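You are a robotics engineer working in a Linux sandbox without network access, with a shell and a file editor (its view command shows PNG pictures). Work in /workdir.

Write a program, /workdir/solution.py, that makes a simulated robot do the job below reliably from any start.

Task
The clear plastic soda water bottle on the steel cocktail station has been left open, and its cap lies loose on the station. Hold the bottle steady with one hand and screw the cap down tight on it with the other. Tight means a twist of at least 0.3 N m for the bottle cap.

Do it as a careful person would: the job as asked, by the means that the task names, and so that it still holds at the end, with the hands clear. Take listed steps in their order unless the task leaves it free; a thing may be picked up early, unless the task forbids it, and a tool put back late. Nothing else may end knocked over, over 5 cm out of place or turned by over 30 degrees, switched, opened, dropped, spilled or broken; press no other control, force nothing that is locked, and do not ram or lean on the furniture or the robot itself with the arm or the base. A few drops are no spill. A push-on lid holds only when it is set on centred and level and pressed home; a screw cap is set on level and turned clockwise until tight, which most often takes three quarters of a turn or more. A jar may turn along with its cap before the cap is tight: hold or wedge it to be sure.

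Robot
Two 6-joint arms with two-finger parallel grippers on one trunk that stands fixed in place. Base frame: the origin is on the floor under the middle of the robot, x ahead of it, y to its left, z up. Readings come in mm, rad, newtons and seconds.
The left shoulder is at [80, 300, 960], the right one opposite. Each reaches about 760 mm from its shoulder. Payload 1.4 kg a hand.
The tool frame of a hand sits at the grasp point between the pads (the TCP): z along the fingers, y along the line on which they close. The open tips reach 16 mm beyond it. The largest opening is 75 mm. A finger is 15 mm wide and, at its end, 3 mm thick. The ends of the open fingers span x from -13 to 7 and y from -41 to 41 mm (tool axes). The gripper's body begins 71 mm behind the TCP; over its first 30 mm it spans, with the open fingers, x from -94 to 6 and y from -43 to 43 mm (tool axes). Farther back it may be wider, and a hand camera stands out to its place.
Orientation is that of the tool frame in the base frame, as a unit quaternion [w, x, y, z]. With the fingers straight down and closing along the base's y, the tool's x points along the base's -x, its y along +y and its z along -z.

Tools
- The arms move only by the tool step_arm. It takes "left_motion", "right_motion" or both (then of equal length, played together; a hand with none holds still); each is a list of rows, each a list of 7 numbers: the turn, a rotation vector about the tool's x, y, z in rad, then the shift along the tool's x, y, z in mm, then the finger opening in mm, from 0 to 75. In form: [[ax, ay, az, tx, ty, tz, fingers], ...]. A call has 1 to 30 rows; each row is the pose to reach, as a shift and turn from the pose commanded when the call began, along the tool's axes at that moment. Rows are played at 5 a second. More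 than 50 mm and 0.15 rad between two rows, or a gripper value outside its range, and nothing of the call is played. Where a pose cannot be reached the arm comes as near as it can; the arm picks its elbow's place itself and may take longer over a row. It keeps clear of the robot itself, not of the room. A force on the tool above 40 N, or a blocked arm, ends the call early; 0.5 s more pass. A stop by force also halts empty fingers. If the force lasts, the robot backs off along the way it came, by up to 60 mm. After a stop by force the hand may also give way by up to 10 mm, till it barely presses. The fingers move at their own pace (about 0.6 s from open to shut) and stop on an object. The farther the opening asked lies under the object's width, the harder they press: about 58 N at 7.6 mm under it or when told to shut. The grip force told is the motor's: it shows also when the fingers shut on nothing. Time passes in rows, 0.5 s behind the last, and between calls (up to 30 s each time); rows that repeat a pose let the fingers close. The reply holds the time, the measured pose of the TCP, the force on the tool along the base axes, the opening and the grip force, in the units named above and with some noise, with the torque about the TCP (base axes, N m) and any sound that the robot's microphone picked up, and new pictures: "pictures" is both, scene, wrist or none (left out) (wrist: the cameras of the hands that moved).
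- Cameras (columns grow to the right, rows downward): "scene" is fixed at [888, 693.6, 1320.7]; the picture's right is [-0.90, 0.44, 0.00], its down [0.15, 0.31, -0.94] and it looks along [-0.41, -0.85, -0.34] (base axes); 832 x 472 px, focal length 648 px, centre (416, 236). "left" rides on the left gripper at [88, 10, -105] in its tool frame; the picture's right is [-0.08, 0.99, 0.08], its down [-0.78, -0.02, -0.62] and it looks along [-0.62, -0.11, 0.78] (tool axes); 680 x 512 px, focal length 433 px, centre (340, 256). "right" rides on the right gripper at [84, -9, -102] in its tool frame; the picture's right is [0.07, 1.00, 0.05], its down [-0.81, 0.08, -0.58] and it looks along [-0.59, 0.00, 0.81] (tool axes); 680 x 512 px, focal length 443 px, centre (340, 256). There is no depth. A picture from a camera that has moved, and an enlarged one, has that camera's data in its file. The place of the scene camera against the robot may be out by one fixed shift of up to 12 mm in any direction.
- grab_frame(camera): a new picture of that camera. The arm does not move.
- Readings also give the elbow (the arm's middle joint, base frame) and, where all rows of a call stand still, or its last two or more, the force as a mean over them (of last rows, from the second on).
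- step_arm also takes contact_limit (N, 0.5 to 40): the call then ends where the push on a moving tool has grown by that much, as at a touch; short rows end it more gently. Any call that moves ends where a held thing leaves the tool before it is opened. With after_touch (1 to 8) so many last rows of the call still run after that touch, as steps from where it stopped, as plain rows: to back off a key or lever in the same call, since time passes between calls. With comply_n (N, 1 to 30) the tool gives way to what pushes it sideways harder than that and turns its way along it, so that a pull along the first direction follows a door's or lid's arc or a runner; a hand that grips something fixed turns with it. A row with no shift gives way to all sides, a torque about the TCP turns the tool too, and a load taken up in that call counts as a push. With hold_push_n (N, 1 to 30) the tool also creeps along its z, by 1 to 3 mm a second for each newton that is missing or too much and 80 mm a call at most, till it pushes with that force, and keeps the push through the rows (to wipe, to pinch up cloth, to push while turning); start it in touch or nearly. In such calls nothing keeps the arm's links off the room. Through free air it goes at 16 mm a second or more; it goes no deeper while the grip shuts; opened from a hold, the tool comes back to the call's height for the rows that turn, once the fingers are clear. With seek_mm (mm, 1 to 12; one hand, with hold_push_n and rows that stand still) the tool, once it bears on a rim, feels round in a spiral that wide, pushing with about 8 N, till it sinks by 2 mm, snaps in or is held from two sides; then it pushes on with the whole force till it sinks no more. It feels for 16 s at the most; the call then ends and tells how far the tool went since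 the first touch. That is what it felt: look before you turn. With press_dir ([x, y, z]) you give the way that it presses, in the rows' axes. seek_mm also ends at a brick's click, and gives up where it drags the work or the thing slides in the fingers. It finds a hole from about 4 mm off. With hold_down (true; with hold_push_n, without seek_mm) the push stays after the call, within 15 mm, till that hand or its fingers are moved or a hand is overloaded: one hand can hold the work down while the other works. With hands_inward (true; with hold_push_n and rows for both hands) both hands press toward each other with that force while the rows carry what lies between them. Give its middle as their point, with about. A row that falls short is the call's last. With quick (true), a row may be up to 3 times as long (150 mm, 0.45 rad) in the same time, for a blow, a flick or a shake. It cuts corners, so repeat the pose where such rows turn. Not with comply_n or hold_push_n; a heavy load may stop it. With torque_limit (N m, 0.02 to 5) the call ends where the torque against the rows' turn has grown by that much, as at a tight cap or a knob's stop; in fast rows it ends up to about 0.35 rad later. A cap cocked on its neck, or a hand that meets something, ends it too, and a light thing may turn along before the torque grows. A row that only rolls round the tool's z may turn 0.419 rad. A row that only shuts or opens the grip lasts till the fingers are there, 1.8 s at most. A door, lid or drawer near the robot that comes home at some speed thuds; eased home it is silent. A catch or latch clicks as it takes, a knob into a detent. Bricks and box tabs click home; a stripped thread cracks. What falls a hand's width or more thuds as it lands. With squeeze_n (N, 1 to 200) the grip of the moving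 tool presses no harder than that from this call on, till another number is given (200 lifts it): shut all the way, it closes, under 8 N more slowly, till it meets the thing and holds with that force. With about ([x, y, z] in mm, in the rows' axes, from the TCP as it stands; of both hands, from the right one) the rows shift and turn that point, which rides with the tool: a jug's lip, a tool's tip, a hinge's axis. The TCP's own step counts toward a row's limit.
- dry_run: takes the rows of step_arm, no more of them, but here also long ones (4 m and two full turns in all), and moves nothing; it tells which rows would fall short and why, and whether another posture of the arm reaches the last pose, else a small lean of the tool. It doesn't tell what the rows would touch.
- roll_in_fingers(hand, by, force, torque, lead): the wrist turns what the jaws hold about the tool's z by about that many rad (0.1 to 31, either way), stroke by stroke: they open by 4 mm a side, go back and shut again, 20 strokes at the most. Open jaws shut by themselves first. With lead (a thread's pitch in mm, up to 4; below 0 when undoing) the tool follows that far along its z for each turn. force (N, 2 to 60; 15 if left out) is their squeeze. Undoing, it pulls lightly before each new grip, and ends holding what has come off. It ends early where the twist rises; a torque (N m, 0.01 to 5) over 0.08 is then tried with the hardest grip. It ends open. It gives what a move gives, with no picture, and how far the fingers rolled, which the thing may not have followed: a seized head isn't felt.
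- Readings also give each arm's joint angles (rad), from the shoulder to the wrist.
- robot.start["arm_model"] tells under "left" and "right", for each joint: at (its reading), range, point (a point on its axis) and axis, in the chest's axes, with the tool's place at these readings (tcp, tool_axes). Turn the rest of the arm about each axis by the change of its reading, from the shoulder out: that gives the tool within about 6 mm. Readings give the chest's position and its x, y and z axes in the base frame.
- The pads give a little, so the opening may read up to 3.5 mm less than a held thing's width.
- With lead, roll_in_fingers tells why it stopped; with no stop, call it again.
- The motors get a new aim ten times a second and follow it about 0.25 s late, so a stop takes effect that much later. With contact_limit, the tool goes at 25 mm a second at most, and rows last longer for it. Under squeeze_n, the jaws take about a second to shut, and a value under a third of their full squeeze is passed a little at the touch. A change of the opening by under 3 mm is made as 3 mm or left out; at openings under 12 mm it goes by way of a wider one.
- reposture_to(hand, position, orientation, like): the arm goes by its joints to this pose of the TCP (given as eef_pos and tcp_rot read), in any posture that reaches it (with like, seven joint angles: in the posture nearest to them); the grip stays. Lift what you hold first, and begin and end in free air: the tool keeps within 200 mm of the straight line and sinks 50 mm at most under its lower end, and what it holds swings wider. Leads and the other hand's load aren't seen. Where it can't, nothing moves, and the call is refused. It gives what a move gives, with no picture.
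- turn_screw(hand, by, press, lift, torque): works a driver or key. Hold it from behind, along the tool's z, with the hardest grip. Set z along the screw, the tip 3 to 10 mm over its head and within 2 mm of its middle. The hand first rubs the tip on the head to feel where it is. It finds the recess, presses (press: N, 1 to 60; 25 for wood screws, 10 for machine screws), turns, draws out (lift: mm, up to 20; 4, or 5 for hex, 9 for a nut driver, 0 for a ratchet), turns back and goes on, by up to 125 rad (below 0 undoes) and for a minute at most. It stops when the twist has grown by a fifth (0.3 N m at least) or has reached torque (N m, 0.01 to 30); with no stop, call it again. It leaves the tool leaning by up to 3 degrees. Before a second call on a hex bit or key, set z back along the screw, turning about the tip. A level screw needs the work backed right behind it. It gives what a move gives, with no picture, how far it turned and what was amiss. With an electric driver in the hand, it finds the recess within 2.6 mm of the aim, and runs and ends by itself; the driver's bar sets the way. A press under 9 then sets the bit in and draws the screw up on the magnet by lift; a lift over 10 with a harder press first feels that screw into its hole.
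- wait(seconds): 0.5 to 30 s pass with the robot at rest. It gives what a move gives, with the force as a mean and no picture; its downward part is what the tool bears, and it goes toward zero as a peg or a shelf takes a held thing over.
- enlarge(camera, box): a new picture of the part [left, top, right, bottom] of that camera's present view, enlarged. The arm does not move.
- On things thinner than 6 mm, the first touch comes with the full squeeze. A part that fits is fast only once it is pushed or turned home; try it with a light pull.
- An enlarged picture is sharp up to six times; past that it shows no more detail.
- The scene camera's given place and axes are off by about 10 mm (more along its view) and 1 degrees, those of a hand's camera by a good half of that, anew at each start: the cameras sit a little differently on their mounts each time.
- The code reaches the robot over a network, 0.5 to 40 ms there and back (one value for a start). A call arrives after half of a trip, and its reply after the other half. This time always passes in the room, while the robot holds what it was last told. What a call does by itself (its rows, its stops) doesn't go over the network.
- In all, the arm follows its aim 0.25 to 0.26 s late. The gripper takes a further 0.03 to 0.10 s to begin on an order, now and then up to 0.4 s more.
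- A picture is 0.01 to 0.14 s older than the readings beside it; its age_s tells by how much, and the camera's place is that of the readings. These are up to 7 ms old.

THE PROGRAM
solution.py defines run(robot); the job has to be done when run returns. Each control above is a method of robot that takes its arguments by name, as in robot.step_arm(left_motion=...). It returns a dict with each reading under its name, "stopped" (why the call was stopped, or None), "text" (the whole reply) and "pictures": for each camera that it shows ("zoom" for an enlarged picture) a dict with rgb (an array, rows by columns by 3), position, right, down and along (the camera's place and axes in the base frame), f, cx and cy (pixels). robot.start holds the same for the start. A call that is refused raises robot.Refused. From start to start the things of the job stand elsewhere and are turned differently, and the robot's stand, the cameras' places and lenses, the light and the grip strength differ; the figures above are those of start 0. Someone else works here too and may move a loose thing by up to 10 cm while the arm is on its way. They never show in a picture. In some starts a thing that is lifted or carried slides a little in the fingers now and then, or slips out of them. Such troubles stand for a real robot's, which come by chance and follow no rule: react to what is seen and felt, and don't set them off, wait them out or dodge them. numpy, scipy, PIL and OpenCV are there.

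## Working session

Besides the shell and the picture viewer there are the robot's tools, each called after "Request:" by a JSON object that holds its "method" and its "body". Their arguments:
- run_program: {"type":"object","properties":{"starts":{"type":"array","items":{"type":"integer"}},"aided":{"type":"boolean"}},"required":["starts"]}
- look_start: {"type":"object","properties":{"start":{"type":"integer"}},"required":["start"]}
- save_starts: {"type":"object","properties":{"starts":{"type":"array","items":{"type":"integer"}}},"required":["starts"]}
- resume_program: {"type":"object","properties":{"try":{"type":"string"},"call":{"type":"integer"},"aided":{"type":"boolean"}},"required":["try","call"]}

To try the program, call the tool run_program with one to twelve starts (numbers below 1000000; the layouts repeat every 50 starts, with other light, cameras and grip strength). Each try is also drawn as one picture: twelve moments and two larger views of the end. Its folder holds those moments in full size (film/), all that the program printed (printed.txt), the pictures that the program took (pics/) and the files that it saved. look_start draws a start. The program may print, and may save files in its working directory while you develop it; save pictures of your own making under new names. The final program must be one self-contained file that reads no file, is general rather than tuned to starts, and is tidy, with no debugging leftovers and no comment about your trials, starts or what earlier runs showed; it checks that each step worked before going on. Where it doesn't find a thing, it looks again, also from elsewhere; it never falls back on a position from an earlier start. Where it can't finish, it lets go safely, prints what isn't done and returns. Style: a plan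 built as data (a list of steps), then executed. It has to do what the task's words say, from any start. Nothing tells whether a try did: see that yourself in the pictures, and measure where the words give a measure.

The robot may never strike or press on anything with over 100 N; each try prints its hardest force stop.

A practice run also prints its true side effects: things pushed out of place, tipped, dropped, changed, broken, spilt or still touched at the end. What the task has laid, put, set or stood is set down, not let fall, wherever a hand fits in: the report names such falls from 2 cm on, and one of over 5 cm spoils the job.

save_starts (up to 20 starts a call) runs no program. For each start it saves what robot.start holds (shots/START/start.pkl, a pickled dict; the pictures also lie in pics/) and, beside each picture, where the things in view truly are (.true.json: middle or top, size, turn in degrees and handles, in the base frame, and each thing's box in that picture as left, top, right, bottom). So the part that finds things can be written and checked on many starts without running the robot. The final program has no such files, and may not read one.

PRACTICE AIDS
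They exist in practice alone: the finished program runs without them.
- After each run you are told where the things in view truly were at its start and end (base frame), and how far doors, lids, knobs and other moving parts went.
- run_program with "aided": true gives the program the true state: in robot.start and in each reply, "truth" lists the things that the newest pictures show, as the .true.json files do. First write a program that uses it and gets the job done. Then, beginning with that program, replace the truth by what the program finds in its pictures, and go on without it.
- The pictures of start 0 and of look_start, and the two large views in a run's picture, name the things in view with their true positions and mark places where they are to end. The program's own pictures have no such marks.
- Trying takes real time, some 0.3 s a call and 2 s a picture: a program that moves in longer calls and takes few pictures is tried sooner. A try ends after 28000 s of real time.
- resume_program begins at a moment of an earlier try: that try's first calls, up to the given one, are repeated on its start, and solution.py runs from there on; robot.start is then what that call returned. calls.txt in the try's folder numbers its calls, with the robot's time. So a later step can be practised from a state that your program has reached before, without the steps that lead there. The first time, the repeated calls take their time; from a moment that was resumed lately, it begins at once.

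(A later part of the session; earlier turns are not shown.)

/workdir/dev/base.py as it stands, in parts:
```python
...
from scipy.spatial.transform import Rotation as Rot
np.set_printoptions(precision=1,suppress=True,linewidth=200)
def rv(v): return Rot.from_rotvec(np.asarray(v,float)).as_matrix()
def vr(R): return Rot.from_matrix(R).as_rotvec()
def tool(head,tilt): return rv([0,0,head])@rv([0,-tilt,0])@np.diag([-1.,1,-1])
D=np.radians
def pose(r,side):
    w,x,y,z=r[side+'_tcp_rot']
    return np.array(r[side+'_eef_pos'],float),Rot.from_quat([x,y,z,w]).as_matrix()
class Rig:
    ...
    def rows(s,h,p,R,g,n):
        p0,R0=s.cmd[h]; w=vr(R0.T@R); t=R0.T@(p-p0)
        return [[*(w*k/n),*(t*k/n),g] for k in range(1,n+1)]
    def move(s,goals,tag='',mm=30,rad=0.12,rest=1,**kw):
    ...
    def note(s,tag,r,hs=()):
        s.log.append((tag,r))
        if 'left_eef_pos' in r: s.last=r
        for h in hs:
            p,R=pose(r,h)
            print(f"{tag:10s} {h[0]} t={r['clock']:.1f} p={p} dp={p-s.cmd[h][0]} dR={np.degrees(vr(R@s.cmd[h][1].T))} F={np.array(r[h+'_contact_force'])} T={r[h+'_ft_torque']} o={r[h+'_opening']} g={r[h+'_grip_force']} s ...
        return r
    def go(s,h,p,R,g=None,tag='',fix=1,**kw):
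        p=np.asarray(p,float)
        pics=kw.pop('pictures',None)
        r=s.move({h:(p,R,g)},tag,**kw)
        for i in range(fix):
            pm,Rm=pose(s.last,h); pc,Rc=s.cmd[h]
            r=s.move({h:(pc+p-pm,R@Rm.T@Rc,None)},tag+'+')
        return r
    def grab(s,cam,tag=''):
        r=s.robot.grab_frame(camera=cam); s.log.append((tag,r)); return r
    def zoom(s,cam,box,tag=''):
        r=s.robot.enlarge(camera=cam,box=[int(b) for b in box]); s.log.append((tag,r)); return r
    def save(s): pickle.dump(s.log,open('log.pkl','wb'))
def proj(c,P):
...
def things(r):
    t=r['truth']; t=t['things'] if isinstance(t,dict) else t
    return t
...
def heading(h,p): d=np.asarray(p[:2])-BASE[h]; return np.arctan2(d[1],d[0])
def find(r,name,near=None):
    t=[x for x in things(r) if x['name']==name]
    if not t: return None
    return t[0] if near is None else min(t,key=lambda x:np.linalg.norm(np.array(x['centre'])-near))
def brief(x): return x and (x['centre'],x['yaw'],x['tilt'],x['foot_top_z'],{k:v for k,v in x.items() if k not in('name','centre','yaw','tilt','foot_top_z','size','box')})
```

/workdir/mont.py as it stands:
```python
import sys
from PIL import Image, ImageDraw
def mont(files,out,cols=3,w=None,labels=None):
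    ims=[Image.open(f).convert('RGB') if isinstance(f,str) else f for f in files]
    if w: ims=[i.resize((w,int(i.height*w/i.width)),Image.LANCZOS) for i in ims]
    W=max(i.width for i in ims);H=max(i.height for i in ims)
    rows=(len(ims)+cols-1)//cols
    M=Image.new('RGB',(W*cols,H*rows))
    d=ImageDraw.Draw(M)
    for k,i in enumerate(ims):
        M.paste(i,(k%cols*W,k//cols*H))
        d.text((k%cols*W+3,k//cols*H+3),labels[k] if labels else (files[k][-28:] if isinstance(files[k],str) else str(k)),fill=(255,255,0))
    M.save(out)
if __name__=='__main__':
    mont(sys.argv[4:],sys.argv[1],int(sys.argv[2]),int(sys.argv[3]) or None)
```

```bash
cd /workdir; python3 - <<'E'
s=open('dev/base.py').read()
s=s.replace("np.set_printoptions(","import builtins\n_T=[]\ndef say(*a): _T.append(' '.join(str(x) for x in a))\nnp.set_printoptions(")
s=s.replace("            print(f\"{tag:10s}","            say(f\"{tag:8s}")
s=s.replace("stop={r['stopped']}\")\n        return r","stop={r['stopped']}\")\n            if r['stopped']: s.cmd[h]=(p,R)\n        return r")
s=s.replace("def save(s): pickle.dump(s.log,open('log.pkl','wb'))","def save(s): pickle.dump(s.log,open('log.pkl','wb')); open('log.txt','w').write('\\n'.join(_T)+'\\n')")
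open('dev/base.py','w').write(s)
E
cat > dev/e3.py <<'E'
def run(robot):
    g=Rig(robot)
    def st(tag):
        pm=pose(g.last,'left')[0]
        say('   ',tag,'B',brief(find(g.last,'soda water bottle')),'C',brief(find(g.last,'bottle cap',pm)))
    try:
        B=find(robot.start,'soda water bottle'); z=B['foot_top_z'][0]; b=np.array(B['centre'])
        c=np.array([x for x in things(robot.start) if x['name']=='bottle cap' and x['centre'][2]<z+50][0]['centre'])
        T=D(78)
        R=tool(D(-8),T); Rr=tool(heading('right',b),D(85))
        hold=np.r_[b[:2],z+118]
        g.move({'left':(c+[0,0,30]-110*R[:,2],R,75),'right':(hold-110*Rr[:,2],Rr,75)},'up',pictures='wrist')
        g.go('left',c+[0,0,12]-40*R[:,2],R,75,'pre')
        g.grab('left','pre')
        g.go('left',c+[0,0,12],R,75,'at',mm=10)
        g.go('left',c+[0,0,2],R,75,'at',mm=10,fix=2)
        g.grab('left','at')
        g.go('left',*g.cmd['left'],0,'shut',fix=0,rest=2,squeeze_n=25); st('shut')
        g.go('left',c+[0,0,60],R,None,'lift',fix=0,mm=15)
        g.grab('left','lift'); st('lift')
        g.go('right',hold-50*Rr[:,2],Rr,75,'pre',mm=15)
        g.go('right',hold,Rr,75,'at',mm=10); st('at')
        g.grab('right','at')
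        g.go('right',*g.cmd['right'],0,'shut',fix=0,rest=2,squeeze_n=20); st('shut')
        g.go('left',np.r_[c[:2],z+275],R,None,'lift',fix=0)
        R=tool(heading('left',b)+D(5),T)
        p=np.r_[b[:2],z+275]
        g.go('left',p,R,None,'over',mm=20); st('over')
        g.grab('left','over')
        for i in range(5):
            B=find(g.last,'soda water bottle'); pm,Rm=pose(g.last,'left'); C=find(g.last,'bottle cap',pm)
            d=np.r_[B['centre'][:2],B['foot_top_z'][1]+11+8]-C['centre']
            g.move({'left':(g.cmd['left'][0]+d,g.cmd['left'][1],None)},'servo'); st('servo')
        g.grab('left','hover'); g.grab('right','hover'); g.grab('scene','hover')
        g.zoom('left',[210,110,470,306],'hover')
    finally: g.save()
E
cat dev/base.py dev/e3.py > solution.py
```

```text
(no output)
```

Request:
{"method": "run_program", "body": {"starts": [5,7,19], "aided": true}}

```text
start 5: the program ran to its end; ended at 35 s after 32 calls; force stops 0; side effects: soda station is still touched; soda station/cap is still touched; picture: runs/005_start5/film.png
truly, at the start (base frame, mm): soda water bottle middle [575.0, -107.0, 898.0], turned 96.0 degrees; still water bottle middle [572.0, -265.0, 873.0], turned -109.0 degrees; bottle cap middle [572.0, -265.0, 957.0], turned -109.0 degrees; lime juice bottle middle [577.0, -493.0, 868.0], turned -92.0 degrees; bottle cap middle [577.0, -493.0, 947.0], turned -92.0 degrees; bottle cap middle [579.0, 57.0, 792.0], turned 140.0 degrees; sugar syrup bottle middle [566.0, -589.0, 901.0], turned -88.0 degrees; bottle cap middle [566.0, -589.0, 1014.0], turned -88.0 degrees; whisky bottle middle [641.0, -594.0, 911.0], turned 90.0 degrees; rinse tin middle [714.0, -521.0, 868.0], turned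 40.0 degrees; bar spoon middle [737.0, -496.0, 956.0], turned 130.0 degrees; speed pourer middle [641.0, -594.0, 1068.0], turned 90.0 degrees
truly, at the end (base frame, mm): soda water bottle middle [575.0, -108.0, 899.0], turned 95.0 degrees; bottle cap middle [574.0, -109.0, 1032.0], turned 118.0 degrees; still water bottle middle [572.0, -265.0, 873.0], turned -109.0 degrees; bottle cap middle [572.0, -265.0, 957.0], turned -109.0 degrees; bottle cap middle [577.0, -493.0, 947.0], turned -92.0 degrees; lime juice bottle middle [577.0, -493.0, 868.0], turned -92.0 degrees; short double jigger middle [939.0, -233.0, 1200.0], turned 93.0 degrees; bar spoon middle [737.0, -496.0, 956.0], turned 130.0 degrees; rinse tin middle [714.0, -521.0, 868.0], turned 40.0 degrees; strainer tin middle [986.0, -149.0, 1224.0], turned 93.0 degrees

start 7: the program ran to its end; ended at 35 s after 32 calls; force stops 0; side effects: soda station is still touched; soda station/cap is still touched; picture: runs/005_start7/film.png
truly, at the start (base frame, mm): soda water bottle middle [648.0, -62.0, 903.0], turned -120.0 degrees; still water bottle middle [678.0, -237.0, 877.0], turned -108.0 degrees; bottle cap middle [678.0, -237.0, 962.0], turned -108.0 degrees; bottle cap middle [654.0, 104.0, 796.0], turned 118.0 degrees; lime juice bottle middle [689.0, -467.0, 872.0], turned -100.0 degrees; bottle cap middle [689.0, -467.0, 952.0], turned -100.0 degrees; sugar syrup bottle middle [700.0, -550.0, 906.0], turned -107.0 degrees; bottle cap middle [700.0, -550.0, 1019.0], turned -107.0 degrees
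truly, at the end (base frame, mm): soda water bottle middle [649.0, -64.0, 903.0], turned -120.0 degrees; bottle cap middle [648.0, -66.0, 1041.0], turned 98.0 degrees; still water bottle middle [678.0, -237.0, 877.0], turned -108.0 degrees; bottle cap middle [678.0, -237.0, 962.0], turned -108.0 degrees; lime juice bottle middle [689.0, -467.0, 872.0], turned -100.0 degrees; bottle cap middle [689.0, -467.0, 952.0], turned -100.0 degrees; bar spoon middle [879.0, -421.0, 961.0], turned 135.0 degrees; rinse tin middle [859.0, -447.0, 873.0], turned 45.0 degrees; short double jigger middle [1045.0, -178.0, 1205.0], turned 97.0 degrees

start 19: the program ran to its end; ended at 34 s after 32 calls; force stops 0; side effects: soda station is still touched; soda station/cap is still touched; picture: runs/005_start19/film.png
truly, at the start (base frame, mm): soda water bottle middle [654.0, 15.0, 895.0], turned 93.0 degrees; lime juice bottle middle [658.0, -407.0, 865.0], turned -151.0 degrees; bottle cap middle [658.0, -407.0, 944.0], turned -151.0 degrees; still water bottle middle [653.0, -173.0, 869.0], turned -70.0 degrees; bottle cap middle [642.0, 169.0, 788.0], turned 63.0 degrees; bottle cap middle [653.0, -173.0, 954.0], turned -70.0 degrees; sugar syrup bottle middle [670.0, -501.0, 898.0], turned -82.0 degrees; whisky bottle middle [743.0, -492.0, 907.0], turned 160.0 degrees; rinse tin middle [802.0, -311.0, 865.0], turned 43.0 degrees
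truly, at the end (base frame, mm): soda water bottle middle [656.0, 12.0, 896.0], turned 93.0 degrees; bottle cap middle [657.0, 12.0, 1033.0], turned 48.0 degrees; still water bottle middle [653.0, -173.0, 869.0], turned -70.0 degrees; bottle cap middle [653.0, -173.0, 954.0], turned -70.0 degrees; bar spoon middle [823.0, -285.0, 953.0], turned 134.0 degrees; rinse tin middle [802.0, -311.0, 865.0], turned 43.0 degrees; short double jigger middle [1024.0, -123.0, 1198.0], turned 96.0 degrees; lime juice bottle middle [658.0, -407.0, 865.0], turned -151.0 degrees; bottle cap middle [658.0, -407.0, 944.0], turned -151.0 degrees; strainer tin middle [1068.0, -37.0, 1221.0], turned 96.0 degrees; large shaker tin middle [1050.0, 85.0, 1246.0], turned 109.0 degrees
```

```bash
cd /workdir; grep -E "^    (shut|lift|over|servo)" runs/005_start7/log.txt | cut -c1-160; grep -hE "^    (over)" runs/005_start{5,19}/log.txt | cut -c1-160; grep -h "^shut" runs/005*/log.txt| cut -c1-180; python3 - <<'E'
from mont import *
import pickle
ims=[]
for s in (5,7,19):
    L=pickle.load(open(f'runs/005_start{s}/log.pkl','rb'))
    P=[(t,k,p) for t,r in L for k,p in r['pictures'].items()]
    for want in (('pre','left'),('hover','left'),('hover','zoom'),('hover','right'),('hover','scene')):
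        p=[p for t,k,p in P if (t,k)==want][0]
        im=Image.fromarray(p['rgb'])
        ims.append(im.rotate(180) if want[1]!='scene' else im.crop((200,130,654,472)))
mont(ims,'/tmp/m1.png',5,390)
E
```

```text
    shut B ([648.0, -62.0, 903.0], -120.0, 0, [785.0, 1020.0], {}) C ([653.0, 101.0, 796.0], 117.0, 0, [785.0, 807.0], {})
    lift B ([648.0, -62.0, 903.0], -120.0, 0, [785.0, 1020.0], {}) C ([654.0, 101.0, 847.0], 117.0, 1, [835.0, 858.0], {})
    shut B ([649.0, -64.0, 903.0], -120.0, 1, [785.0, 1022.0], {}) C ([652.0, 102.0, 844.0], 117.0, 1, [833.0, 856.0], {})
    over B ([649.0, -64.0, 903.0], -120.0, 1, [785.0, 1022.0], {}) C ([647.0, -64.0, 1057.0], 99.0, 1, [1046.0, 1069.0], {})
    servo B ([649.0, -64.0, 903.0], -120.0, 1, [785.0, 1022.0], {}) C ([648.0, -65.0, 1044.0], 99.0, 1, [1033.0, 1056.0], {})
    servo B ([649.0, -64.0, 903.0], -120.0, 1, [785.0, 1022.0], {}) C ([648.0, -65.0, 1039.0], 98.0, 1, [1028.0, 1051.0], {})
    servo B ([649.0, -64.0, 903.0], -120.0, 1, [785.0, 1022.0], {}) C ([648.0, -65.0, 1039.0], 98.0, 1, [1028.0, 1051.0], {})
    servo B ([649.0, -64.0, 903.0], -120.0, 1, [785.0, 1022.0], {}) C ([648.0, -66.0, 1042.0], 98.0, 1, [1030.0, 1053.0], {})
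    servo B ([649.0, -64.0, 903.0], -120.0, 1, [785.0, 1022.0], {}) C ([648.0, -66.0, 1041.0], 98.0, 1, [1029.0, 1052.0], {})
    over B ([575.0, -108.0, 899.0], 95.0, 0, [781.0, 1016.0], {}) C ([573.0, -94.0, 1042.0], 119.0, 2, [1030.0, 1054.0], {})
    over B ([656.0, 12.0, 896.0], 93.0, 2, [777.0, 1015.0], {}) C ([650.0, 22.0, 1037.0], 49.0, 3, [1025.0, 1049.0], {})
shut     l t=14.0 p=[646.2 161.1 799.8] dp=[  9.4 -10.9  31.9] dR=[-2.2 -5.1 -1.4] F=[-4.2  0.7  5.6] T=[-0.05, 0.08, 0.02] o=33.2 g=22.6 stop=None
shut     r t=23.7 p=[653.1  17.7 895.7] dp=[-0.8  1.3  7.4] dR=[ 0.5 -0.6  0.3] F=[-2.4 -1.1  0.6] T=[0.0, -0.09, 0.05] o=50.8 g=17.5 stop=None
shut     l t=14.6 p=[582.1  47.3 802.4] dp=[  6.9 -14.4  28.4] dR=[-3.6 -4.1 -1.7] F=[-3.8  0.1  4.5] T=[-0.02, 0.11, -0.04] o=33.6 g=21.4 stop=None
shut     r t=24.5 p=[ 575.6 -107.   897. ] dp=[-1.  -0.7  1.8] dR=[ 0.2 -0.2  0.2] F=[-3.  -1.9  2.8] T=[-0.04, 0.02, 0.02] o=51.9 g=16.1 stop=None
shut     l t=14.3 p=[654.7 103.4 798.4] dp=[ 0.3 -1.1  6.4] dR=[-0.3 -0.2 -0. ] F=[-1.7  0.1  1.8] T=[0.0, -0.06, 0.01] o=36.3 g=22.0 stop=None
shut     r t=24.2 p=[648.7 -59.7 903.2] dp=[0.  0.9 6.1] dR=[ 0.5 -0.6  0.4] F=[-3.  -1.3  2.8] T=[-0.05, 0.13, -0.02] o=52.8 g=16.4 stop=None
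```

View /tmp/m1.png

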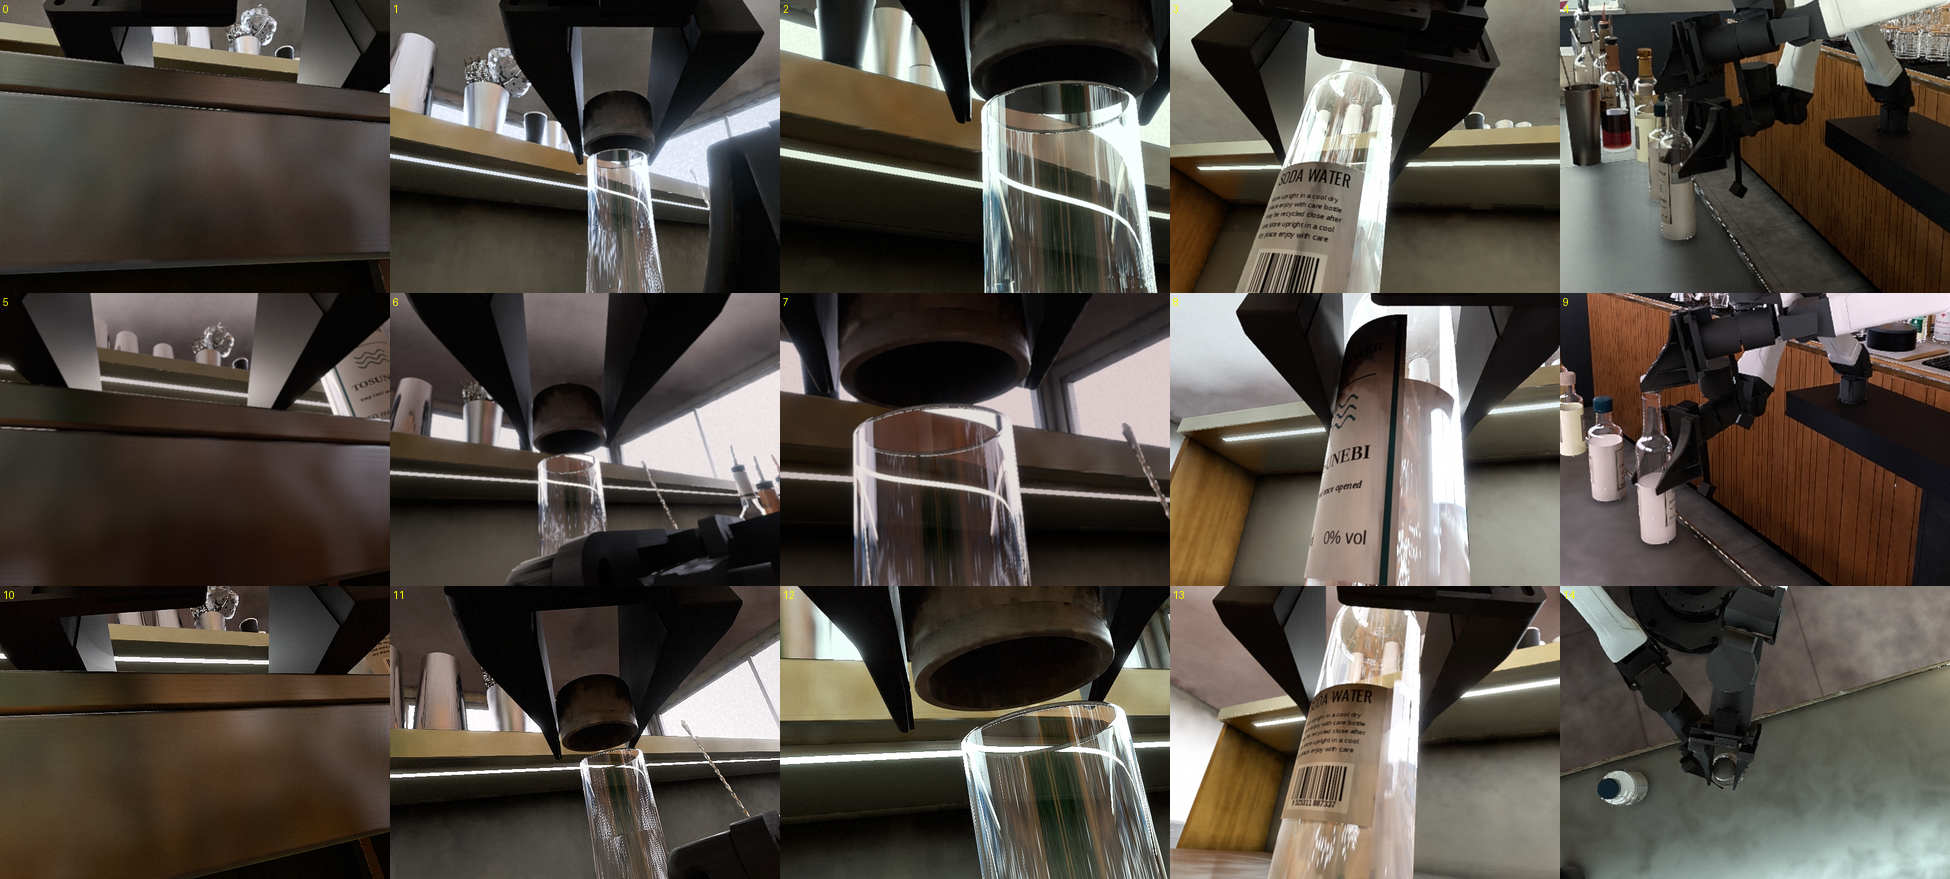

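```bash
cd /workdir; cat > dev/e4.py <<'E'
def run(robot):
    g=Rig(robot)
    def st(tag):
        pm=pose(g.last,'left')[0]
        say('   ',tag,'B',brief(find(g.last,'soda water bottle')),'C',brief(find(g.last,'bottle cap',pm)),'RT',g.last['right_ft_torque'])
    def turn(a,c,tag,n=8,dz=0,**kw):
        p0,R0=g.cmd['left']; rows=[]
        for k in range(1,n+1):
            Q=rv([0,0,a*k/n]); p=c+Q@(p0-c)+[0,0,dz*k/n]; R=Q@R0
            rows.append([float(x) for x in (*vr(R0.T@R),*(R0.T@(p-p0)),g.grip['left'])])
        g.cmd['left']=(p,R)
        return g.note(tag,robot.step_arm(left_motion=rows+[rows[-1]],**kw),['left'])
    try:
        st('start')
        for i in range(7):
            p,R=g.cmd['left']; g.move({'left':(p-[0,0,4],R,None)},'down'); st('down')
        g.grab('left','down')
        for k in range(16):
            c=pose(g.last,'left')[0]
            turn(D(-18 if k==0 else -40),c,'turn',dz=-.3); st('turn')
            if k%4==0: g.grab('left','turn')
            g.move({'left':(*g.cmd['left'],55)},'open'); st('open')
            turn(D(40),c,'back'); st('back')
            g.move({'left':(*g.cmd['left'],0)},'shut',rest=2); st('shut')
    finally: g.save()
E
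cat dev/base.py dev/e4.py > solution.py
```

```text
(no output)
```

Request:
{"method": "resume_program", "body": {"try": "runs/005_start7", "call": 32, "aided": true}}

```text
start 7: the program ran to its end; ended at 176 s after 76 calls; force stops 0; side effects: soda station is still touched; soda station/cap is still touched; picture: runs/006_start7/film.png
truly, at the start (base frame, mm): soda water bottle middle [648.0, -62.0, 903.0], turned -120.0 degrees; still water bottle middle [678.0, -237.0, 877.0], turned -108.0 degrees; bottle cap middle [678.0, -237.0, 962.0], turned -108.0 degrees; bottle cap middle [654.0, 104.0, 796.0], turned 118.0 degrees; lime juice bottle middle [689.0, -467.0, 872.0], turned -100.0 degrees; bottle cap middle [689.0, -467.0, 952.0], turned -100.0 degrees; sugar syrup bottle middle [700.0, -550.0, 906.0], turned -107.0 degrees; bottle cap middle [700.0, -550.0, 1019.0], turned -107.0 degrees
truly, at the end (base frame, mm): soda water bottle middle [628.0, -65.0, 903.0], turned 176.0 degrees; bottle cap middle [627.0, -64.0, 1013.0], turned 116.0 degrees; bottle cap middle [678.0, -237.0, 962.0], turned -108.0 degrees; still water bottle middle [678.0, -237.0, 877.0], turned -108.0 degrees; bottle cap middle [689.0, -467.0, 952.0], turned -100.0 degrees; lime juice bottle middle [689.0, -467.0, 872.0], turned -100.0 degrees; bar spoon middle [879.0, -421.0, 961.0], turned 135.0 degrees; rinse tin middle [859.0, -447.0, 873.0], turned 45.0 degrees
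```

```bash
cd /workdir; cat > cmp.py <<'E'
import sys,re
for l in sys.stdin:
    l=re.sub(r'\.0\b','',l.rstrip()); l=re.sub(r'[(),{}]','',l); l=re.sub(r'\s+',' ',l).replace('[ ','[').replace('stop=None','')
    print(l[:int(sys.argv[1]) if len(sys.argv)>1 else 230])
E
grep -vE "^(open|back|shut)|^    (back)" runs/006_start7/log.txt | sed -E 's/ t=[0-9.]+ p=\[[^]]*\]//' | python3 cmp.py | head -62
```

```text
 start B [649 -64 903] -120 1 [785 1022] C [648 -66 1041] 98 1 [1029 1052] RT [0 -0.02 0.02]
down l dp=[0. -0.2 2.5] dR=[0. 0. 0.] F=[0.5 -1.1 1.2] T=[0.01 0.03 0.06] o=36.3 g=21.6 
 down B [649 -64 903] -120 1 [785 1022] C [648 -66 1039] 98 1 [1028 1051] RT [0.02 0.02 0.06]
down l dp=[-0.2 -0.1 2.2] dR=[0. 0.1 0. ] F=[0.1 -0.9 1.5] T=[0.05 0.08 0.04] o=36.3 g=21.8 
 down B [649 -64 903] -120 1 [785 1022] C [648 -66 1035] 98 1 [1023 1046] RT [0 0.01 0.04]
down l dp=[0. -0.2 3.3] dR=[-0. -0.1 0. ] F=[1.5 -1.2 1.2] T=[-0.01 0.01 0.01] o=36.3 g=21.9 
 down B [649 -64 903] -120 1 [785 1022] C [648 -66 1032] 98 1 [1020 1043] RT [0.03 0.02 0.02]
down l dp=[0.6 0. 5.6] dR=[-0.4 -0.5 -0. ] F=[2.6 -1.7 2.3] T=[0.02 0.06 -0.01] o=36.3 g=21.6 
 down B [649 -64 903] -120 1 [785 1022] C [649 -66 1030] 98 0 [1019 1041] RT [0.04 -0.1 -0.07]
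down l dp=[0.6 0. 6.8] dR=[-0.4 -0.5 -0. ] F=[1. -1.1 2.1] T=[0.02 0.01 0.01] o=36.3 g=21.9 
 down B [649 -64 903] -120 1 [785 1022] C [649 -66 1028] 98 0 [1016 1039] RT [0.04 -0.05 -0.01]
down l dp=[0.6 -0.3 8. ] dR=[-0.4 -0.7 -0.1] F=[0.2 -1.2 1.9] T=[-0.01 0.04 0.05] o=36.3 g=22.1 
 down B [649 -64 903] -120 1 [785 1022] C [649 -66 1025] 98 0 [1014 1036] RT [-0.03 -0.03 0]
down l dp=[0.6 -0.1 8.5] dR=[-0.5 -0.6 0. ] F=[0. -0.9 2. ] T=[0.01 0.04 0.01] o=36.3 g=21.8 
 down B [649 -64 903] -120 1 [785 1021] C [649 -66 1021] 98 0 [1010 1033] RT [0 -0.05 0.01]
turn l dp=[-0.2 0.2 4.6] dR=[-0.2 -0.3 0.4] F=[-0.1 0.2 0.4] T=[0.02 -0.02 0.05] o=36 g=20.9 
 turn B [649 -65 903] -121 1 [785 1021] C [650 -67 1016] 80 1 [1005 1028] RT [-0.03 -0.08 -0.03]
 open B [649 -65 903] -121 1 [785 1021] C [650 -67 1016] 80 1 [1005 1028] RT [-0.02 -0.03 0]
 shut B [649 -63 903] -121 0 [785 1021] C [649 -63 1016] 80 0 [1005 1027] RT [-0.04 -0.07 0.02]
turn l dp=[1.2 1. 0.9] dR=[-0.1 -0.2 0.7] F=[-5.9 2.7 -0.1] T=[-0.13 -0.1 0.03] o=37.3 g=21.4 
 turn B [649 -65 903] -121 1 [785 1021] C [651 -65 1016] 42 1 [1004 1027] RT [0.02 -0.04 0.03]
 open B [649 -65 903] -121 1 [785 1021] C [651 -65 1016] 42 1 [1004 1027] RT [0.05 -0.1 -0.01]
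 shut B [649 -64 903] -121 1 [785 1021] C [651 -63 1016] 43 1 [1004 1027] RT [-0.03 -0.14 0]
turn l dp=[1.7 1.2 -0.2] dR=[-0. -0.2 0.4] F=[-6.6 3.5 -0.7] T=[-0.13 -0.1 0.04] o=37.6 g=20.3 
 turn B [650 -66 903] -122 2 [785 1022] C [654 -67 1016] 4 2 [1004 1027] RT [0.11 -0.03 -0.02]
 open B [650 -66 903] -122 2 [785 1022] C [653 -67 1016] 4 2 [1004 1027] RT [0.06 -0.02 -0.06]
 shut B [650 -65 903] -121 2 [785 1022] C [653 -64 1016] 5 1 [1004 1027] RT [-0.01 -0.09 -0.03]
turn l dp=[1.1 1.2 2.6] dR=[-0.6 0. 0.5] F=[-7.7 3.2 -0.1] T=[-0.21 -0.1 0.07] o=37 g=21 
 turn B [651 -67 904] -122 2 [785 1022] C [655 -68 1015] -34 2 [1003 1027] RT [0.12 0.03 0.01]
 open B [651 -67 904] -122 2 [785 1022] C [655 -68 1015] -34 2 [1003 1027] RT [0.13 0.02 -0.1]
 shut B [650 -65 903] -122 2 [785 1022] C [654 -65 1015] -33 2 [1003 1027] RT [-0.04 -0.13 -0.03]
turn l dp=[0.5 0.9 0.8] dR=[-0.6 0.2 0.3] F=[-6.5 2.5 -0.2] T=[-0.21 -0.11 0.1] o=35.6 g=21.1 
 turn B [651 -67 904] -122 2 [785 1022] C [655 -68 1015] -72 2 [1003 1027] RT [0.14 -0.07 -0.03]
 open B [651 -67 904] -122 2 [785 1022] C [655 -68 1015] -72 2 [1003 1027] RT [0.13 -0.15 -0.04]
 shut B [650 -65 903] -122 2 [785 1022] C [654 -64 1015] -71 2 [1003 1026] RT [0 -0.02 0.04]
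turn l dp=[1.6 1.2 1.9] dR=[-0.6 0.1 0.2] F=[-7.4 3.6 -0.9] T=[-0.25 -0.07 0.04] o=35 g=21 
 turn B [651 -67 904] -122 2 [785 1023] C [656 -68 1015] -110 2 [1003 1026] RT [0.22 -0.04 -0.02]
 open B [651 -67 904] -122 2 [785 1023] C [656 -68 1015] -110 2 [1003 1026] RT [0.1 -0.01 -0.07]
 shut B [650 -65 904] -122 2 [785 1023] C [654 -64 1014] -109 2 [1002 1026] RT [-0.05 0 -0.03]
turn l dp=[1. 1.6 -1.4] dR=[-0.3 0. 0.7] F=[-7.4 4.2 -0.5] T=[-0.18 -0.11 0.08] o=36.3 g=22 
 turn B [651 -68 904] -123 2 [785 1023] C [656 -68 1014] -148 2 [1002 1026] RT [0.21 -0.09 -0.01]
 open B [651 -68 904] -123 2 [785 1023] C [656 -68 1014] -148 2 [1002 1026] RT [0.1 -0.03 -0.08]
 shut B [650 -66 904] -122 2 [785 1023] C [655 -64 1014] -147 2 [1002 1026] RT [-0.06 -0.1 -0.07]
turn l dp=[1.2 0.4 1.3] dR=[-1.2 0.6 1.6] F=[-10.1 3.5 0.4] T=[-0.38 -0.12 0.38] o=37.3 g=21.5 
 turn B [649 -69 904] -136 4 [784 1024] C [657 -70 1014] 176 4 [1002 1026] RT [0.25 -0.09 -0.48]
 open B [649 -68 904] -135 4 [784 1024] C [656 -68 1014] 177 4 [1002 1026] RT [0.08 -0.12 -0.11]
 shut B [648 -66 904] -135 4 [784 1024] C [655 -64 1014] 177 4 [1002 1027] RT [-0.01 -0.06 -0.03]
turn l dp=[2. -0.9 -0.2] dR=[-2. 1.1 2. ] F=[-7. 0.8 -0.7] T=[-0.54 -0.07 0.63] o=34.6 g=21.3 
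 turn B [646 -68 904] -141 4 [784 1024] C [655 -69 1014] 161 5 [1001 1027] RT [0.23 -0.02 -0.59]
 open B [646 -66 904] -140 4 [784 1024] C [653 -66 1014] 162 4 [1001 1027] RT [0.11 -0.11 -0.09]
 shut B [645 -65 904] -140 4 [784 1024] C [653 -63 1014] 163 4 [1001 1027] RT [0 -0.04 -0.02]
turn l dp=[2.1 -1.9 -1. ] dR=[-1.3 0.9 1.6] F=[-6.3 0.9 0.5] T=[-0.33 -0.13 0.56] o=34.3 g=20.8 
 turn B [643 -61 904] -140 2 [785 1023] C [647 -63 1014] 160 3 [1002 1026] RT [0.01 -0.13 -0.52]
 open B [642 -61 904] -140 2 [785 1023] C [647 -62 1014] 160 2 [1002 1025] RT [0.09 -0.1 -0.05]
 shut B [642 -61 904] -140 2 [785 1023] C [646 -61 1014] 160 2 [1002 1025] RT [0 0.05 -0.07]
turn l dp=[1.1 -4.5 0.4] dR=[-1.4 0.5 1.1] F=[7.1 -5.7 1.2] T=[-0.12 0.11 0.45] o=33.3 g=21.7 
 turn B [640 -59 903] -141 1 [785 1022] C [641 -61 1013] 158 1 [1002 1025] RT [-0.04 -0.17 -0.47]
 open B [640 -59 903] -141 1 [785 1022] C [640 -61 1013] 159 1 [1002 1025] RT [0.01 0.02 -0.1]
 shut B [640 -59 903] -141 1 [785 1021] C [641 -60 1013] 159 1 [1002 1025] RT [-0.06 0 -0.08]
turn l dp=[0.3 -5.8 1.7] dR=[-1.3 0.3 0.3] F=[-1.3 -2.6 1. ] T=[-0.18 -0.05 0.39] o=32.7 g=21.7 
 turn B [636 -58 903] -147 0 [785 1021] C [636 -58 1013] 153 0 [1002 1024] RT [-0.18 -0.09 -0.36]
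 open B [636 -58 903] -147 0 [785 1021] C [636 -59 1013] 153 0 [1002 1024] RT [-0.13 0.19 -0.08]
```

```bash
cd /workdir
cat > dev/e5.py <<'E'
SURVEY=[((340,270,1010),-12,12,(300,-270,1030),16,12),
        ((330,290,1060),-38,34,(320,-290,1070),40,32),
        ((370,150,1000),-14,36,(360,-140,1010),12,36),
        ((380,130,1080),-34,18,(370,-130,1090),30,18)]
def run(robot):
    g=Rig(robot)
    try:
        for pl,hl,tl,pr,hr,tr in SURVEY:
            g.move({'left':(np.array(pl,float),tool(D(hl),D(tl)),75),'right':(np.array(pr,float),tool(D(hr),D(tr)),75)},'survey',rest=2,pictures='wrist')
        B=find(g.last,'soda water bottle'); z=B['foot_top_z'][0]; b=np.array(B['centre'])
        c=np.array([x for x in things(g.last) if x['name']=='bottle cap' and x['centre'][2]<z+50][0]['centre'])
        R=tool(heading('left',c),D(45)); hr=min(heading('right',b),D(15)); u=np.array([np.cos(hr),np.sin(hr),0])
        g.move({'left':(c-120*R[:,2],R,75),'right':(np.r_[b[:2],z+150]-160*u,tool(hr,D(48)),75)},'near',rest=2,pictures='wrist')
        g.move({'left':(c-60*R[:,2],R,75),'right':(np.r_[b[:2],z+115]-115*u,tool(hr,D(62)),75)},'near2',rest=2,pictures='wrist')
        g.move({'left':(c-60*R[:,2],R,38),'right':(np.r_[b[:2],z+115]-100*u,tool(hr,D(85)),75)},'near3',rest=4,pictures='wrist')
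    finally: g.save()
E
cat dev/base.py dev/e5.py > solution.py
```

```text
(no output)
```

Request:
{"method": "run_program", "body": {"starts": [0,2,11,17,21,23,30,34,37,56,66,89], "aided": true}}

```text
start 0: the program ran to its end; ended at 15 s after 7 calls; force stops 0; side effects: none; picture: runs/007_start0/film.png
truly, at the start (base frame, mm): soda water bottle middle [682.0, -74.0, 901.0], turned -1.0 degrees; still water bottle middle [653.0, -226.0, 875.0], turned -111.0 degrees; bottle cap middle [653.0, -226.0, 960.0], turned -111.0 degrees; lime juice bottle middle [672.0, -451.0, 871.0], turned -83.0 degrees; bottle cap middle [672.0, -451.0, 950.0], turned -83.0 degrees; bottle cap middle [659.0, 103.0, 794.0], turned 140.0 degrees; sugar syrup bottle middle [671.0, -572.0, 904.0], turned -46.0 degrees; bottle cap middle [671.0, -572.0, 1017.0], turned -46.0 degrees; whisky bottle middle [746.0, -566.0, 913.0], turned 89.0 degrees
truly, at the end (base frame, mm): soda water bottle middle [682.0, -74.0, 901.0], turned -1.0 degrees; bottle cap middle [659.0, 103.0, 794.0], turned 140.0 degrees; still water bottle middle [653.0, -226.0, 875.0], turned -111.0 degrees; bottle cap middle [653.0, -226.0, 960.0], turned -111.0 degrees; lime juice bottle middle [672.0, -451.0, 871.0], turned -83.0 degrees; bottle cap middle [672.0, -451.0, 950.0], turned -83.0 degrees; bar spoon middle [854.0, -412.0, 959.0], turned -144.0 degrees; rinse tin middle [877.0, -436.0, 871.0], turned 125.0 degrees

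start 2: the program ran to its end; ended at 15 s after 7 calls; force stops 0; side effects: none; picture: runs/007_start2/film.png
truly, at the start (base frame, mm): soda water bottle middle [611.0, -149.0, 900.0], turned -52.0 degrees; still water bottle middle [597.0, -356.0, 875.0], turned -87.0 degrees; bottle cap middle [597.0, -356.0, 959.0], turned -87.0 degrees; lime juice bottle middle [562.0, -590.0, 870.0], turned -54.0 degrees; bottle cap middle [562.0, -590.0, 950.0], turned -54.0 degrees; rinse tin middle [663.0, -578.0, 870.0], turned 36.0 degrees; bottle cap middle [665.0, -36.0, 794.0], turned 128.0 degrees; bar spoon middle [687.0, -554.0, 958.0], turned 126.0 degrees; sugar syrup bottle middle [560.0, -701.0, 903.0], turned -116.0 degrees
truly, at the end (base frame, mm): soda water bottle middle [611.0, -149.0, 900.0], turned -52.0 degrees; bottle cap middle [665.0, -36.0, 794.0], turned 128.0 degrees; still water bottle middle [597.0, -356.0, 875.0], turned -87.0 degrees; bottle cap middle [597.0, -356.0, 959.0], turned -87.0 degrees; bar spoon middle [687.0, -554.0, 958.0], turned 126.0 degrees; lime juice bottle middle [562.0, -590.0, 870.0], turned -54.0 degrees; bottle cap middle [562.0, -590.0, 950.0], turned -54.0 degrees; rinse tin middle [663.0, -578.0, 870.0], turned 36.0 degrees

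start 11: the program ran to its end; ended at 14 s after 7 calls; force stops 0; side effects: none; picture: runs/007_start11/film.png
truly, at the start (base frame, mm): soda water bottle middle [579.0, -118.0, 896.0], turned 89.0 degrees; still water bottle middle [609.0, -195.0, 870.0], turned -55.0 degrees; bottle cap middle [609.0, -195.0, 955.0], turned -55.0 degrees; bottle cap middle [623.0, 134.0, 789.0], turned 77.0 degrees; rinse tin middle [735.0, -410.0, 866.0], turned 91.0 degrees
truly, at the end (base frame, mm): soda water bottle middle [579.0, -118.0, 896.0], turned 89.0 degrees; bottle cap middle [623.0, 134.0, 789.0], turned 77.0 degrees; still water bottle middle [609.0, -195.0, 870.0], turned -55.0 degrees; bottle cap middle [609.0, -195.0, 955.0], turned -55.0 degrees; bar spoon middle [729.0, -377.0, 954.0], turned -178.0 degrees

start 17: the program ran to its end; ended at 14 s after 7 calls; force stops 0; side effects: none; picture: runs/007_start17/film.png
truly, at the start (base frame, mm): soda water bottle middle [495.0, -70.0, 902.0], turned -138.0 degrees; still water bottle middle [445.0, -253.0, 876.0], turned -61.0 degrees; bottle cap middle [445.0, -253.0, 961.0], turned -61.0 degrees; lime juice bottle middle [395.0, -496.0, 872.0], turned -91.0 degrees; bottle cap middle [395.0, -496.0, 951.0], turned -91.0 degrees; bar spoon middle [522.0, -422.0, 960.0], turned 168.0 degrees; rinse tin middle [519.0, -455.0, 872.0], turned 77.0 degrees; bottle cap middle [519.0, 63.0, 795.0], turned 136.0 degrees; sugar syrup bottle middle [379.0, -593.0, 905.0], turned -153.0 degrees; whisky bottle middle [455.0, -603.0, 914.0], turned 85.0 degrees; white rum bottle middle [506.0, -673.0, 942.0], turned 127.0 degrees
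truly, at the end (base frame, mm): soda water bottle middle [495.0, -70.0, 902.0], turned -138.0 degrees; bottle cap middle [519.0, 63.0, 795.0], turned 136.0 degrees; still water bottle middle [445.0, -253.0, 876.0], turned -61.0 degrees; bottle cap middle [445.0, -253.0, 961.0], turned -61.0 degrees; bar spoon middle [522.0, -422.0, 960.0], turned 168.0 degrees; rinse tin middle [519.0, -455.0, 872.0], turned 77.0 degrees; lime juice bottle middle [395.0, -496.0, 872.0], turned -91.0 degrees; bottle cap middle [395.0, -496.0, 951.0], turned -91.0 degrees

start 21: the program ran to its end; ended at 15 s after 7 calls; force stops 0; side effects: none; picture: runs/007_start21/film.png
truly, at the start (base frame, mm): soda water bottle middle [634.0, -103.0, 899.0], turned 128.0 degrees; still water bottle middle [599.0, -313.0, 874.0], turned -150.0 degrees; bottle cap middle [599.0, -313.0, 958.0], turned -150.0 degrees; lime juice bottle middle [571.0, -549.0, 869.0], turned -132.0 degrees; bottle cap middle [571.0, -549.0, 949.0], turned -132.0 degrees; sugar syrup bottle middle [552.0, -654.0, 902.0], turned -146.0 degrees; bottle cap middle [684.0, -11.0, 793.0], turned 80.0 degrees; whisky bottle middle [623.0, -672.0, 912.0], turned 145.0 degrees
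truly, at the end (base frame, mm): soda water bottle middle [634.0, -103.0, 899.0], turned 128.0 degrees; bottle cap middle [684.0, -11.0, 793.0], turned 80.0 degrees; still water bottle middle [599.0, -313.0, 874.0], turned -150.0 degrees; bottle cap middle [599.0, -313.0, 958.0], turned -150.0 degrees; lime juice bottle middle [571.0, -549.0, 869.0], turned -132.0 degrees; bottle cap middle [571.0, -549.0, 949.0], turned -132.0 degrees

start 23: the program ran to its end; ended at 15 s after 7 calls; force stops 0; side effects: none; picture: runs/007_start23/film.png
truly, at the start (base frame, mm): soda water bottle middle [633.0, -206.0, 907.0], turned -164.0 degrees; still water bottle middle [634.0, -307.0, 881.0], turned -48.0 degrees; bottle cap middle [634.0, -307.0, 966.0], turned -48.0 degrees; lime juice bottle middle [659.0, -537.0, 876.0], turned -79.0 degrees; bottle cap middle [678.0, 32.0, 800.0], turned 59.0 degrees
truly, at the end (base frame, mm): soda water bottle middle [633.0, -206.0, 907.0], turned -164.0 degrees; bottle cap middle [678.0, 32.0, 800.0], turned 59.0 degrees; still water bottle middle [634.0, -307.0, 881.0], turned -48.0 degrees; bottle cap middle [634.0, -307.0, 966.0], turned -48.0 degrees; bar spoon middle [775.0, -441.0, 965.0], turned 149.0 degrees; rinse tin middle [762.0, -472.0, 877.0], turned 59.0 degrees

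start 30: the program ran to its end; ended at 15 s after 7 calls; force stops 0; side effects: water station is still touched; picture: runs/007_start30/film.png
truly, at the start (base frame, mm): soda water bottle middle [635.0, -188.0, 893.0], turned -83.0 degrees; still water bottle middle [586.0, -269.0, 867.0], turned -149.0 degrees; bottle cap middle [586.0, -269.0, 952.0], turned -149.0 degrees; bottle cap middle [634.0, 48.0, 786.0], turned 103.0 degrees
truly, at the end (base frame, mm): soda water bottle middle [635.0, -188.0, 893.0], turned -83.0 degrees; bottle cap middle [634.0, 48.0, 786.0], turned 103.0 degrees; still water bottle middle [588.0, -269.0, 868.0], turned -151.0 degrees; bottle cap middle [589.0, -270.0, 952.0], turned -151.0 degrees; bar spoon middle [739.0, -525.0, 951.0], turned -142.0 degrees; rinse tin middle [763.0, -548.0, 863.0], turned 127.0 degrees

start 34: the program ran to its end; ended at 15 s after 7 calls; force stops 0; side effects: soda station is still touched; picture: runs/007_start34/film.png
truly, at the start (base frame, mm): soda water bottle middle [637.0, -13.0, 888.0], turned -86.0 degrees; still water bottle middle [635.0, -268.0, 863.0], turned -107.0 degrees; bottle cap middle [635.0, -268.0, 947.0], turned -107.0 degrees; bottle cap middle [684.0, 43.0, 782.0], turned 116.0 degrees; bar spoon middle [781.0, -444.0, 946.0], turned 146.0 degrees; speed pourer middle [668.0, -613.0, 1058.0], turned 151.0 degrees
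truly, at the end (base frame, mm): soda water bottle middle [636.0, -16.0, 889.0], turned -87.0 degrees; bottle cap middle [684.0, 43.0, 782.0], turned 116.0 degrees; still water bottle middle [635.0, -268.0, 863.0], turned -107.0 degrees; bottle cap middle [635.0, -268.0, 947.0], turned -107.0 degrees

start 37: the program ran to its end; ended at 14 s after 7 calls; force stops 0; side effects: none; picture: runs/007_start37/film.png
truly, at the start (base frame, mm): soda water bottle middle [641.0, -76.0, 903.0], turned -77.0 degrees; bottle cap middle [553.0, 61.0, 797.0], turned 153.0 degrees; still water bottle middle [793.0, -186.0, 878.0], turned -67.0 degrees
truly, at the end (base frame, mm): soda water bottle middle [641.0, -76.0, 903.0], turned -77.0 degrees; bottle cap middle [553.0, 61.0, 797.0], turned 153.0 degrees; still water bottle middle [793.0, -186.0, 878.0], turned -67.0 degrees; bottle cap middle [793.0, -186.0, 962.0], turned -67.0 degrees

start 56: the program ran to its end; ended at 15 s after 7 calls; force stops 0; side effects: the hand isn't clear of soda station; picture: runs/007_start56/film.png
truly, at the start (base frame, mm): soda water bottle middle [609.0, -41.0, 888.0], turned -93.0 degrees; still water bottle middle [566.0, -305.0, 862.0], turned -45.0 degrees; bottle cap middle [566.0, -305.0, 947.0], turned -45.0 degrees; lime juice bottle middle [566.0, -541.0, 857.0], turned -146.0 degrees; bottle cap middle [566.0, -541.0, 937.0], turned -146.0 degrees; bottle cap middle [630.0, 31.0, 781.0], turned 117.0 degrees; rinse tin middle [703.0, -510.0, 858.0], turned 85.0 degrees; sugar syrup bottle middle [540.0, -643.0, 891.0], turned -107.0 degrees; whisky bottle middle [621.0, -643.0, 900.0], turned 131.0 degrees
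truly, at the end (base frame, mm): soda water bottle middle [609.0, -41.0, 888.0], turned -93.0 degrees; bottle cap middle [630.0, 31.0, 781.0], turned 117.0 degrees; still water bottle middle [566.0, -305.0, 862.0], turned -45.0 degrees; bottle cap middle [566.0, -305.0, 947.0], turned -45.0 degrees

start 66: the program ran to its end; ended at 14 s after 7 calls; force stops 0; side effects: none; picture: runs/007_start66/film.png
truly, at the start (base frame, mm): soda water bottle middle [634.0, -109.0, 899.0], turned -161.0 degrees; still water bottle middle [597.0, -210.0, 873.0], turned -99.0 degrees; bottle cap middle [597.0, -210.0, 958.0], turned -99.0 degrees; lime juice bottle middle [606.0, -454.0, 868.0], turned -72.0 degrees; bottle cap middle [606.0, -454.0, 948.0], turned -72.0 degrees; bottle cap middle [598.0, 120.0, 792.0], turned 70.0 degrees; rinse tin middle [707.0, -419.0, 869.0], turned 68.0 degrees; sugar syrup bottle middle [626.0, -560.0, 902.0], turned -68.0 degrees; bottle cap middle [626.0, -560.0, 1015.0], turned -68.0 degrees; whisky bottle middle [690.0, -555.0, 911.0], turned 114.0 degrees
truly, at the end (base frame, mm): soda water bottle middle [634.0, -109.0, 899.0], turned -161.0 degrees; bottle cap middle [598.0, 120.0, 792.0], turned 70.0 degrees; still water bottle middle [597.0, -210.0, 873.0], turned -99.0 degrees; bottle cap middle [597.0, -210.0, 958.0], turned -99.0 degrees; lime juice bottle middle [606.0, -454.0, 868.0], turned -72.0 degrees; rinse tin middle [707.0, -419.0, 869.0], turned 68.0 degrees; bottle cap middle [606.0, -454.0, 948.0], turned -72.0 degrees; sugar syrup bottle middle [626.0, -560.0, 902.0], turned -68.0 degrees; whisky bottle middle [690.0, -555.0, 911.0], turned 114.0 degrees; bottle cap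 middle [626.0, -560.0, 1015.0], turned -68.0 degrees

start 89: the program ran to its end; ended at 15 s after 7 calls; force stops 0; side effects: none; picture: runs/007_start89/film.png
truly, at the start (base frame, mm): soda water bottle middle [669.0, -38.0, 894.0], turned 59.0 degrees; still water bottle middle [670.0, -276.0, 869.0], turned -69.0 degrees; bottle cap middle [670.0, -276.0, 953.0], turned -69.0 degrees; lime juice bottle middle [659.0, -497.0, 864.0], turned -65.0 degrees; bottle cap middle [659.0, -497.0, 943.0], turned -65.0 degrees; bottle cap middle [666.0, 51.0, 788.0], turned 95.0 degrees; sugar syrup bottle middle [678.0, -613.0, 897.0], turned -147.0 degrees
truly, at the end (base frame, mm): soda water bottle middle [669.0, -38.0, 894.0], turned 59.0 degrees; bottle cap middle [666.0, 51.0, 788.0], turned 95.0 degrees; bottle cap middle [670.0, -276.0, 953.0], turned -69.0 degrees; still water bottle middle [670.0, -276.0, 869.0], turned -69.0 degrees; bar spoon middle [811.0, -418.0, 952.0], turned -140.0 degrees; bottle cap middle [659.0, -497.0, 943.0], turned -65.0 degrees; lime juice bottle middle [659.0, -497.0, 864.0], turned -65.0 degrees
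```

```bash
cd /workdir; python3 - <<'E'
from mont import *
import pickle
ims=[]
for s in (17,23):
    L=pickle.load(open(f'runs/007_start{s}/log.pkl','rb'))
    for h in('left','right'):
        ims+=[Image.fromarray(r['pictures'][h]['rgb']).rotate(180) for t,r in L[1:7]]
mont(ims,'/tmp/m1.png',6,330)
E
```

```text
(no output)
```

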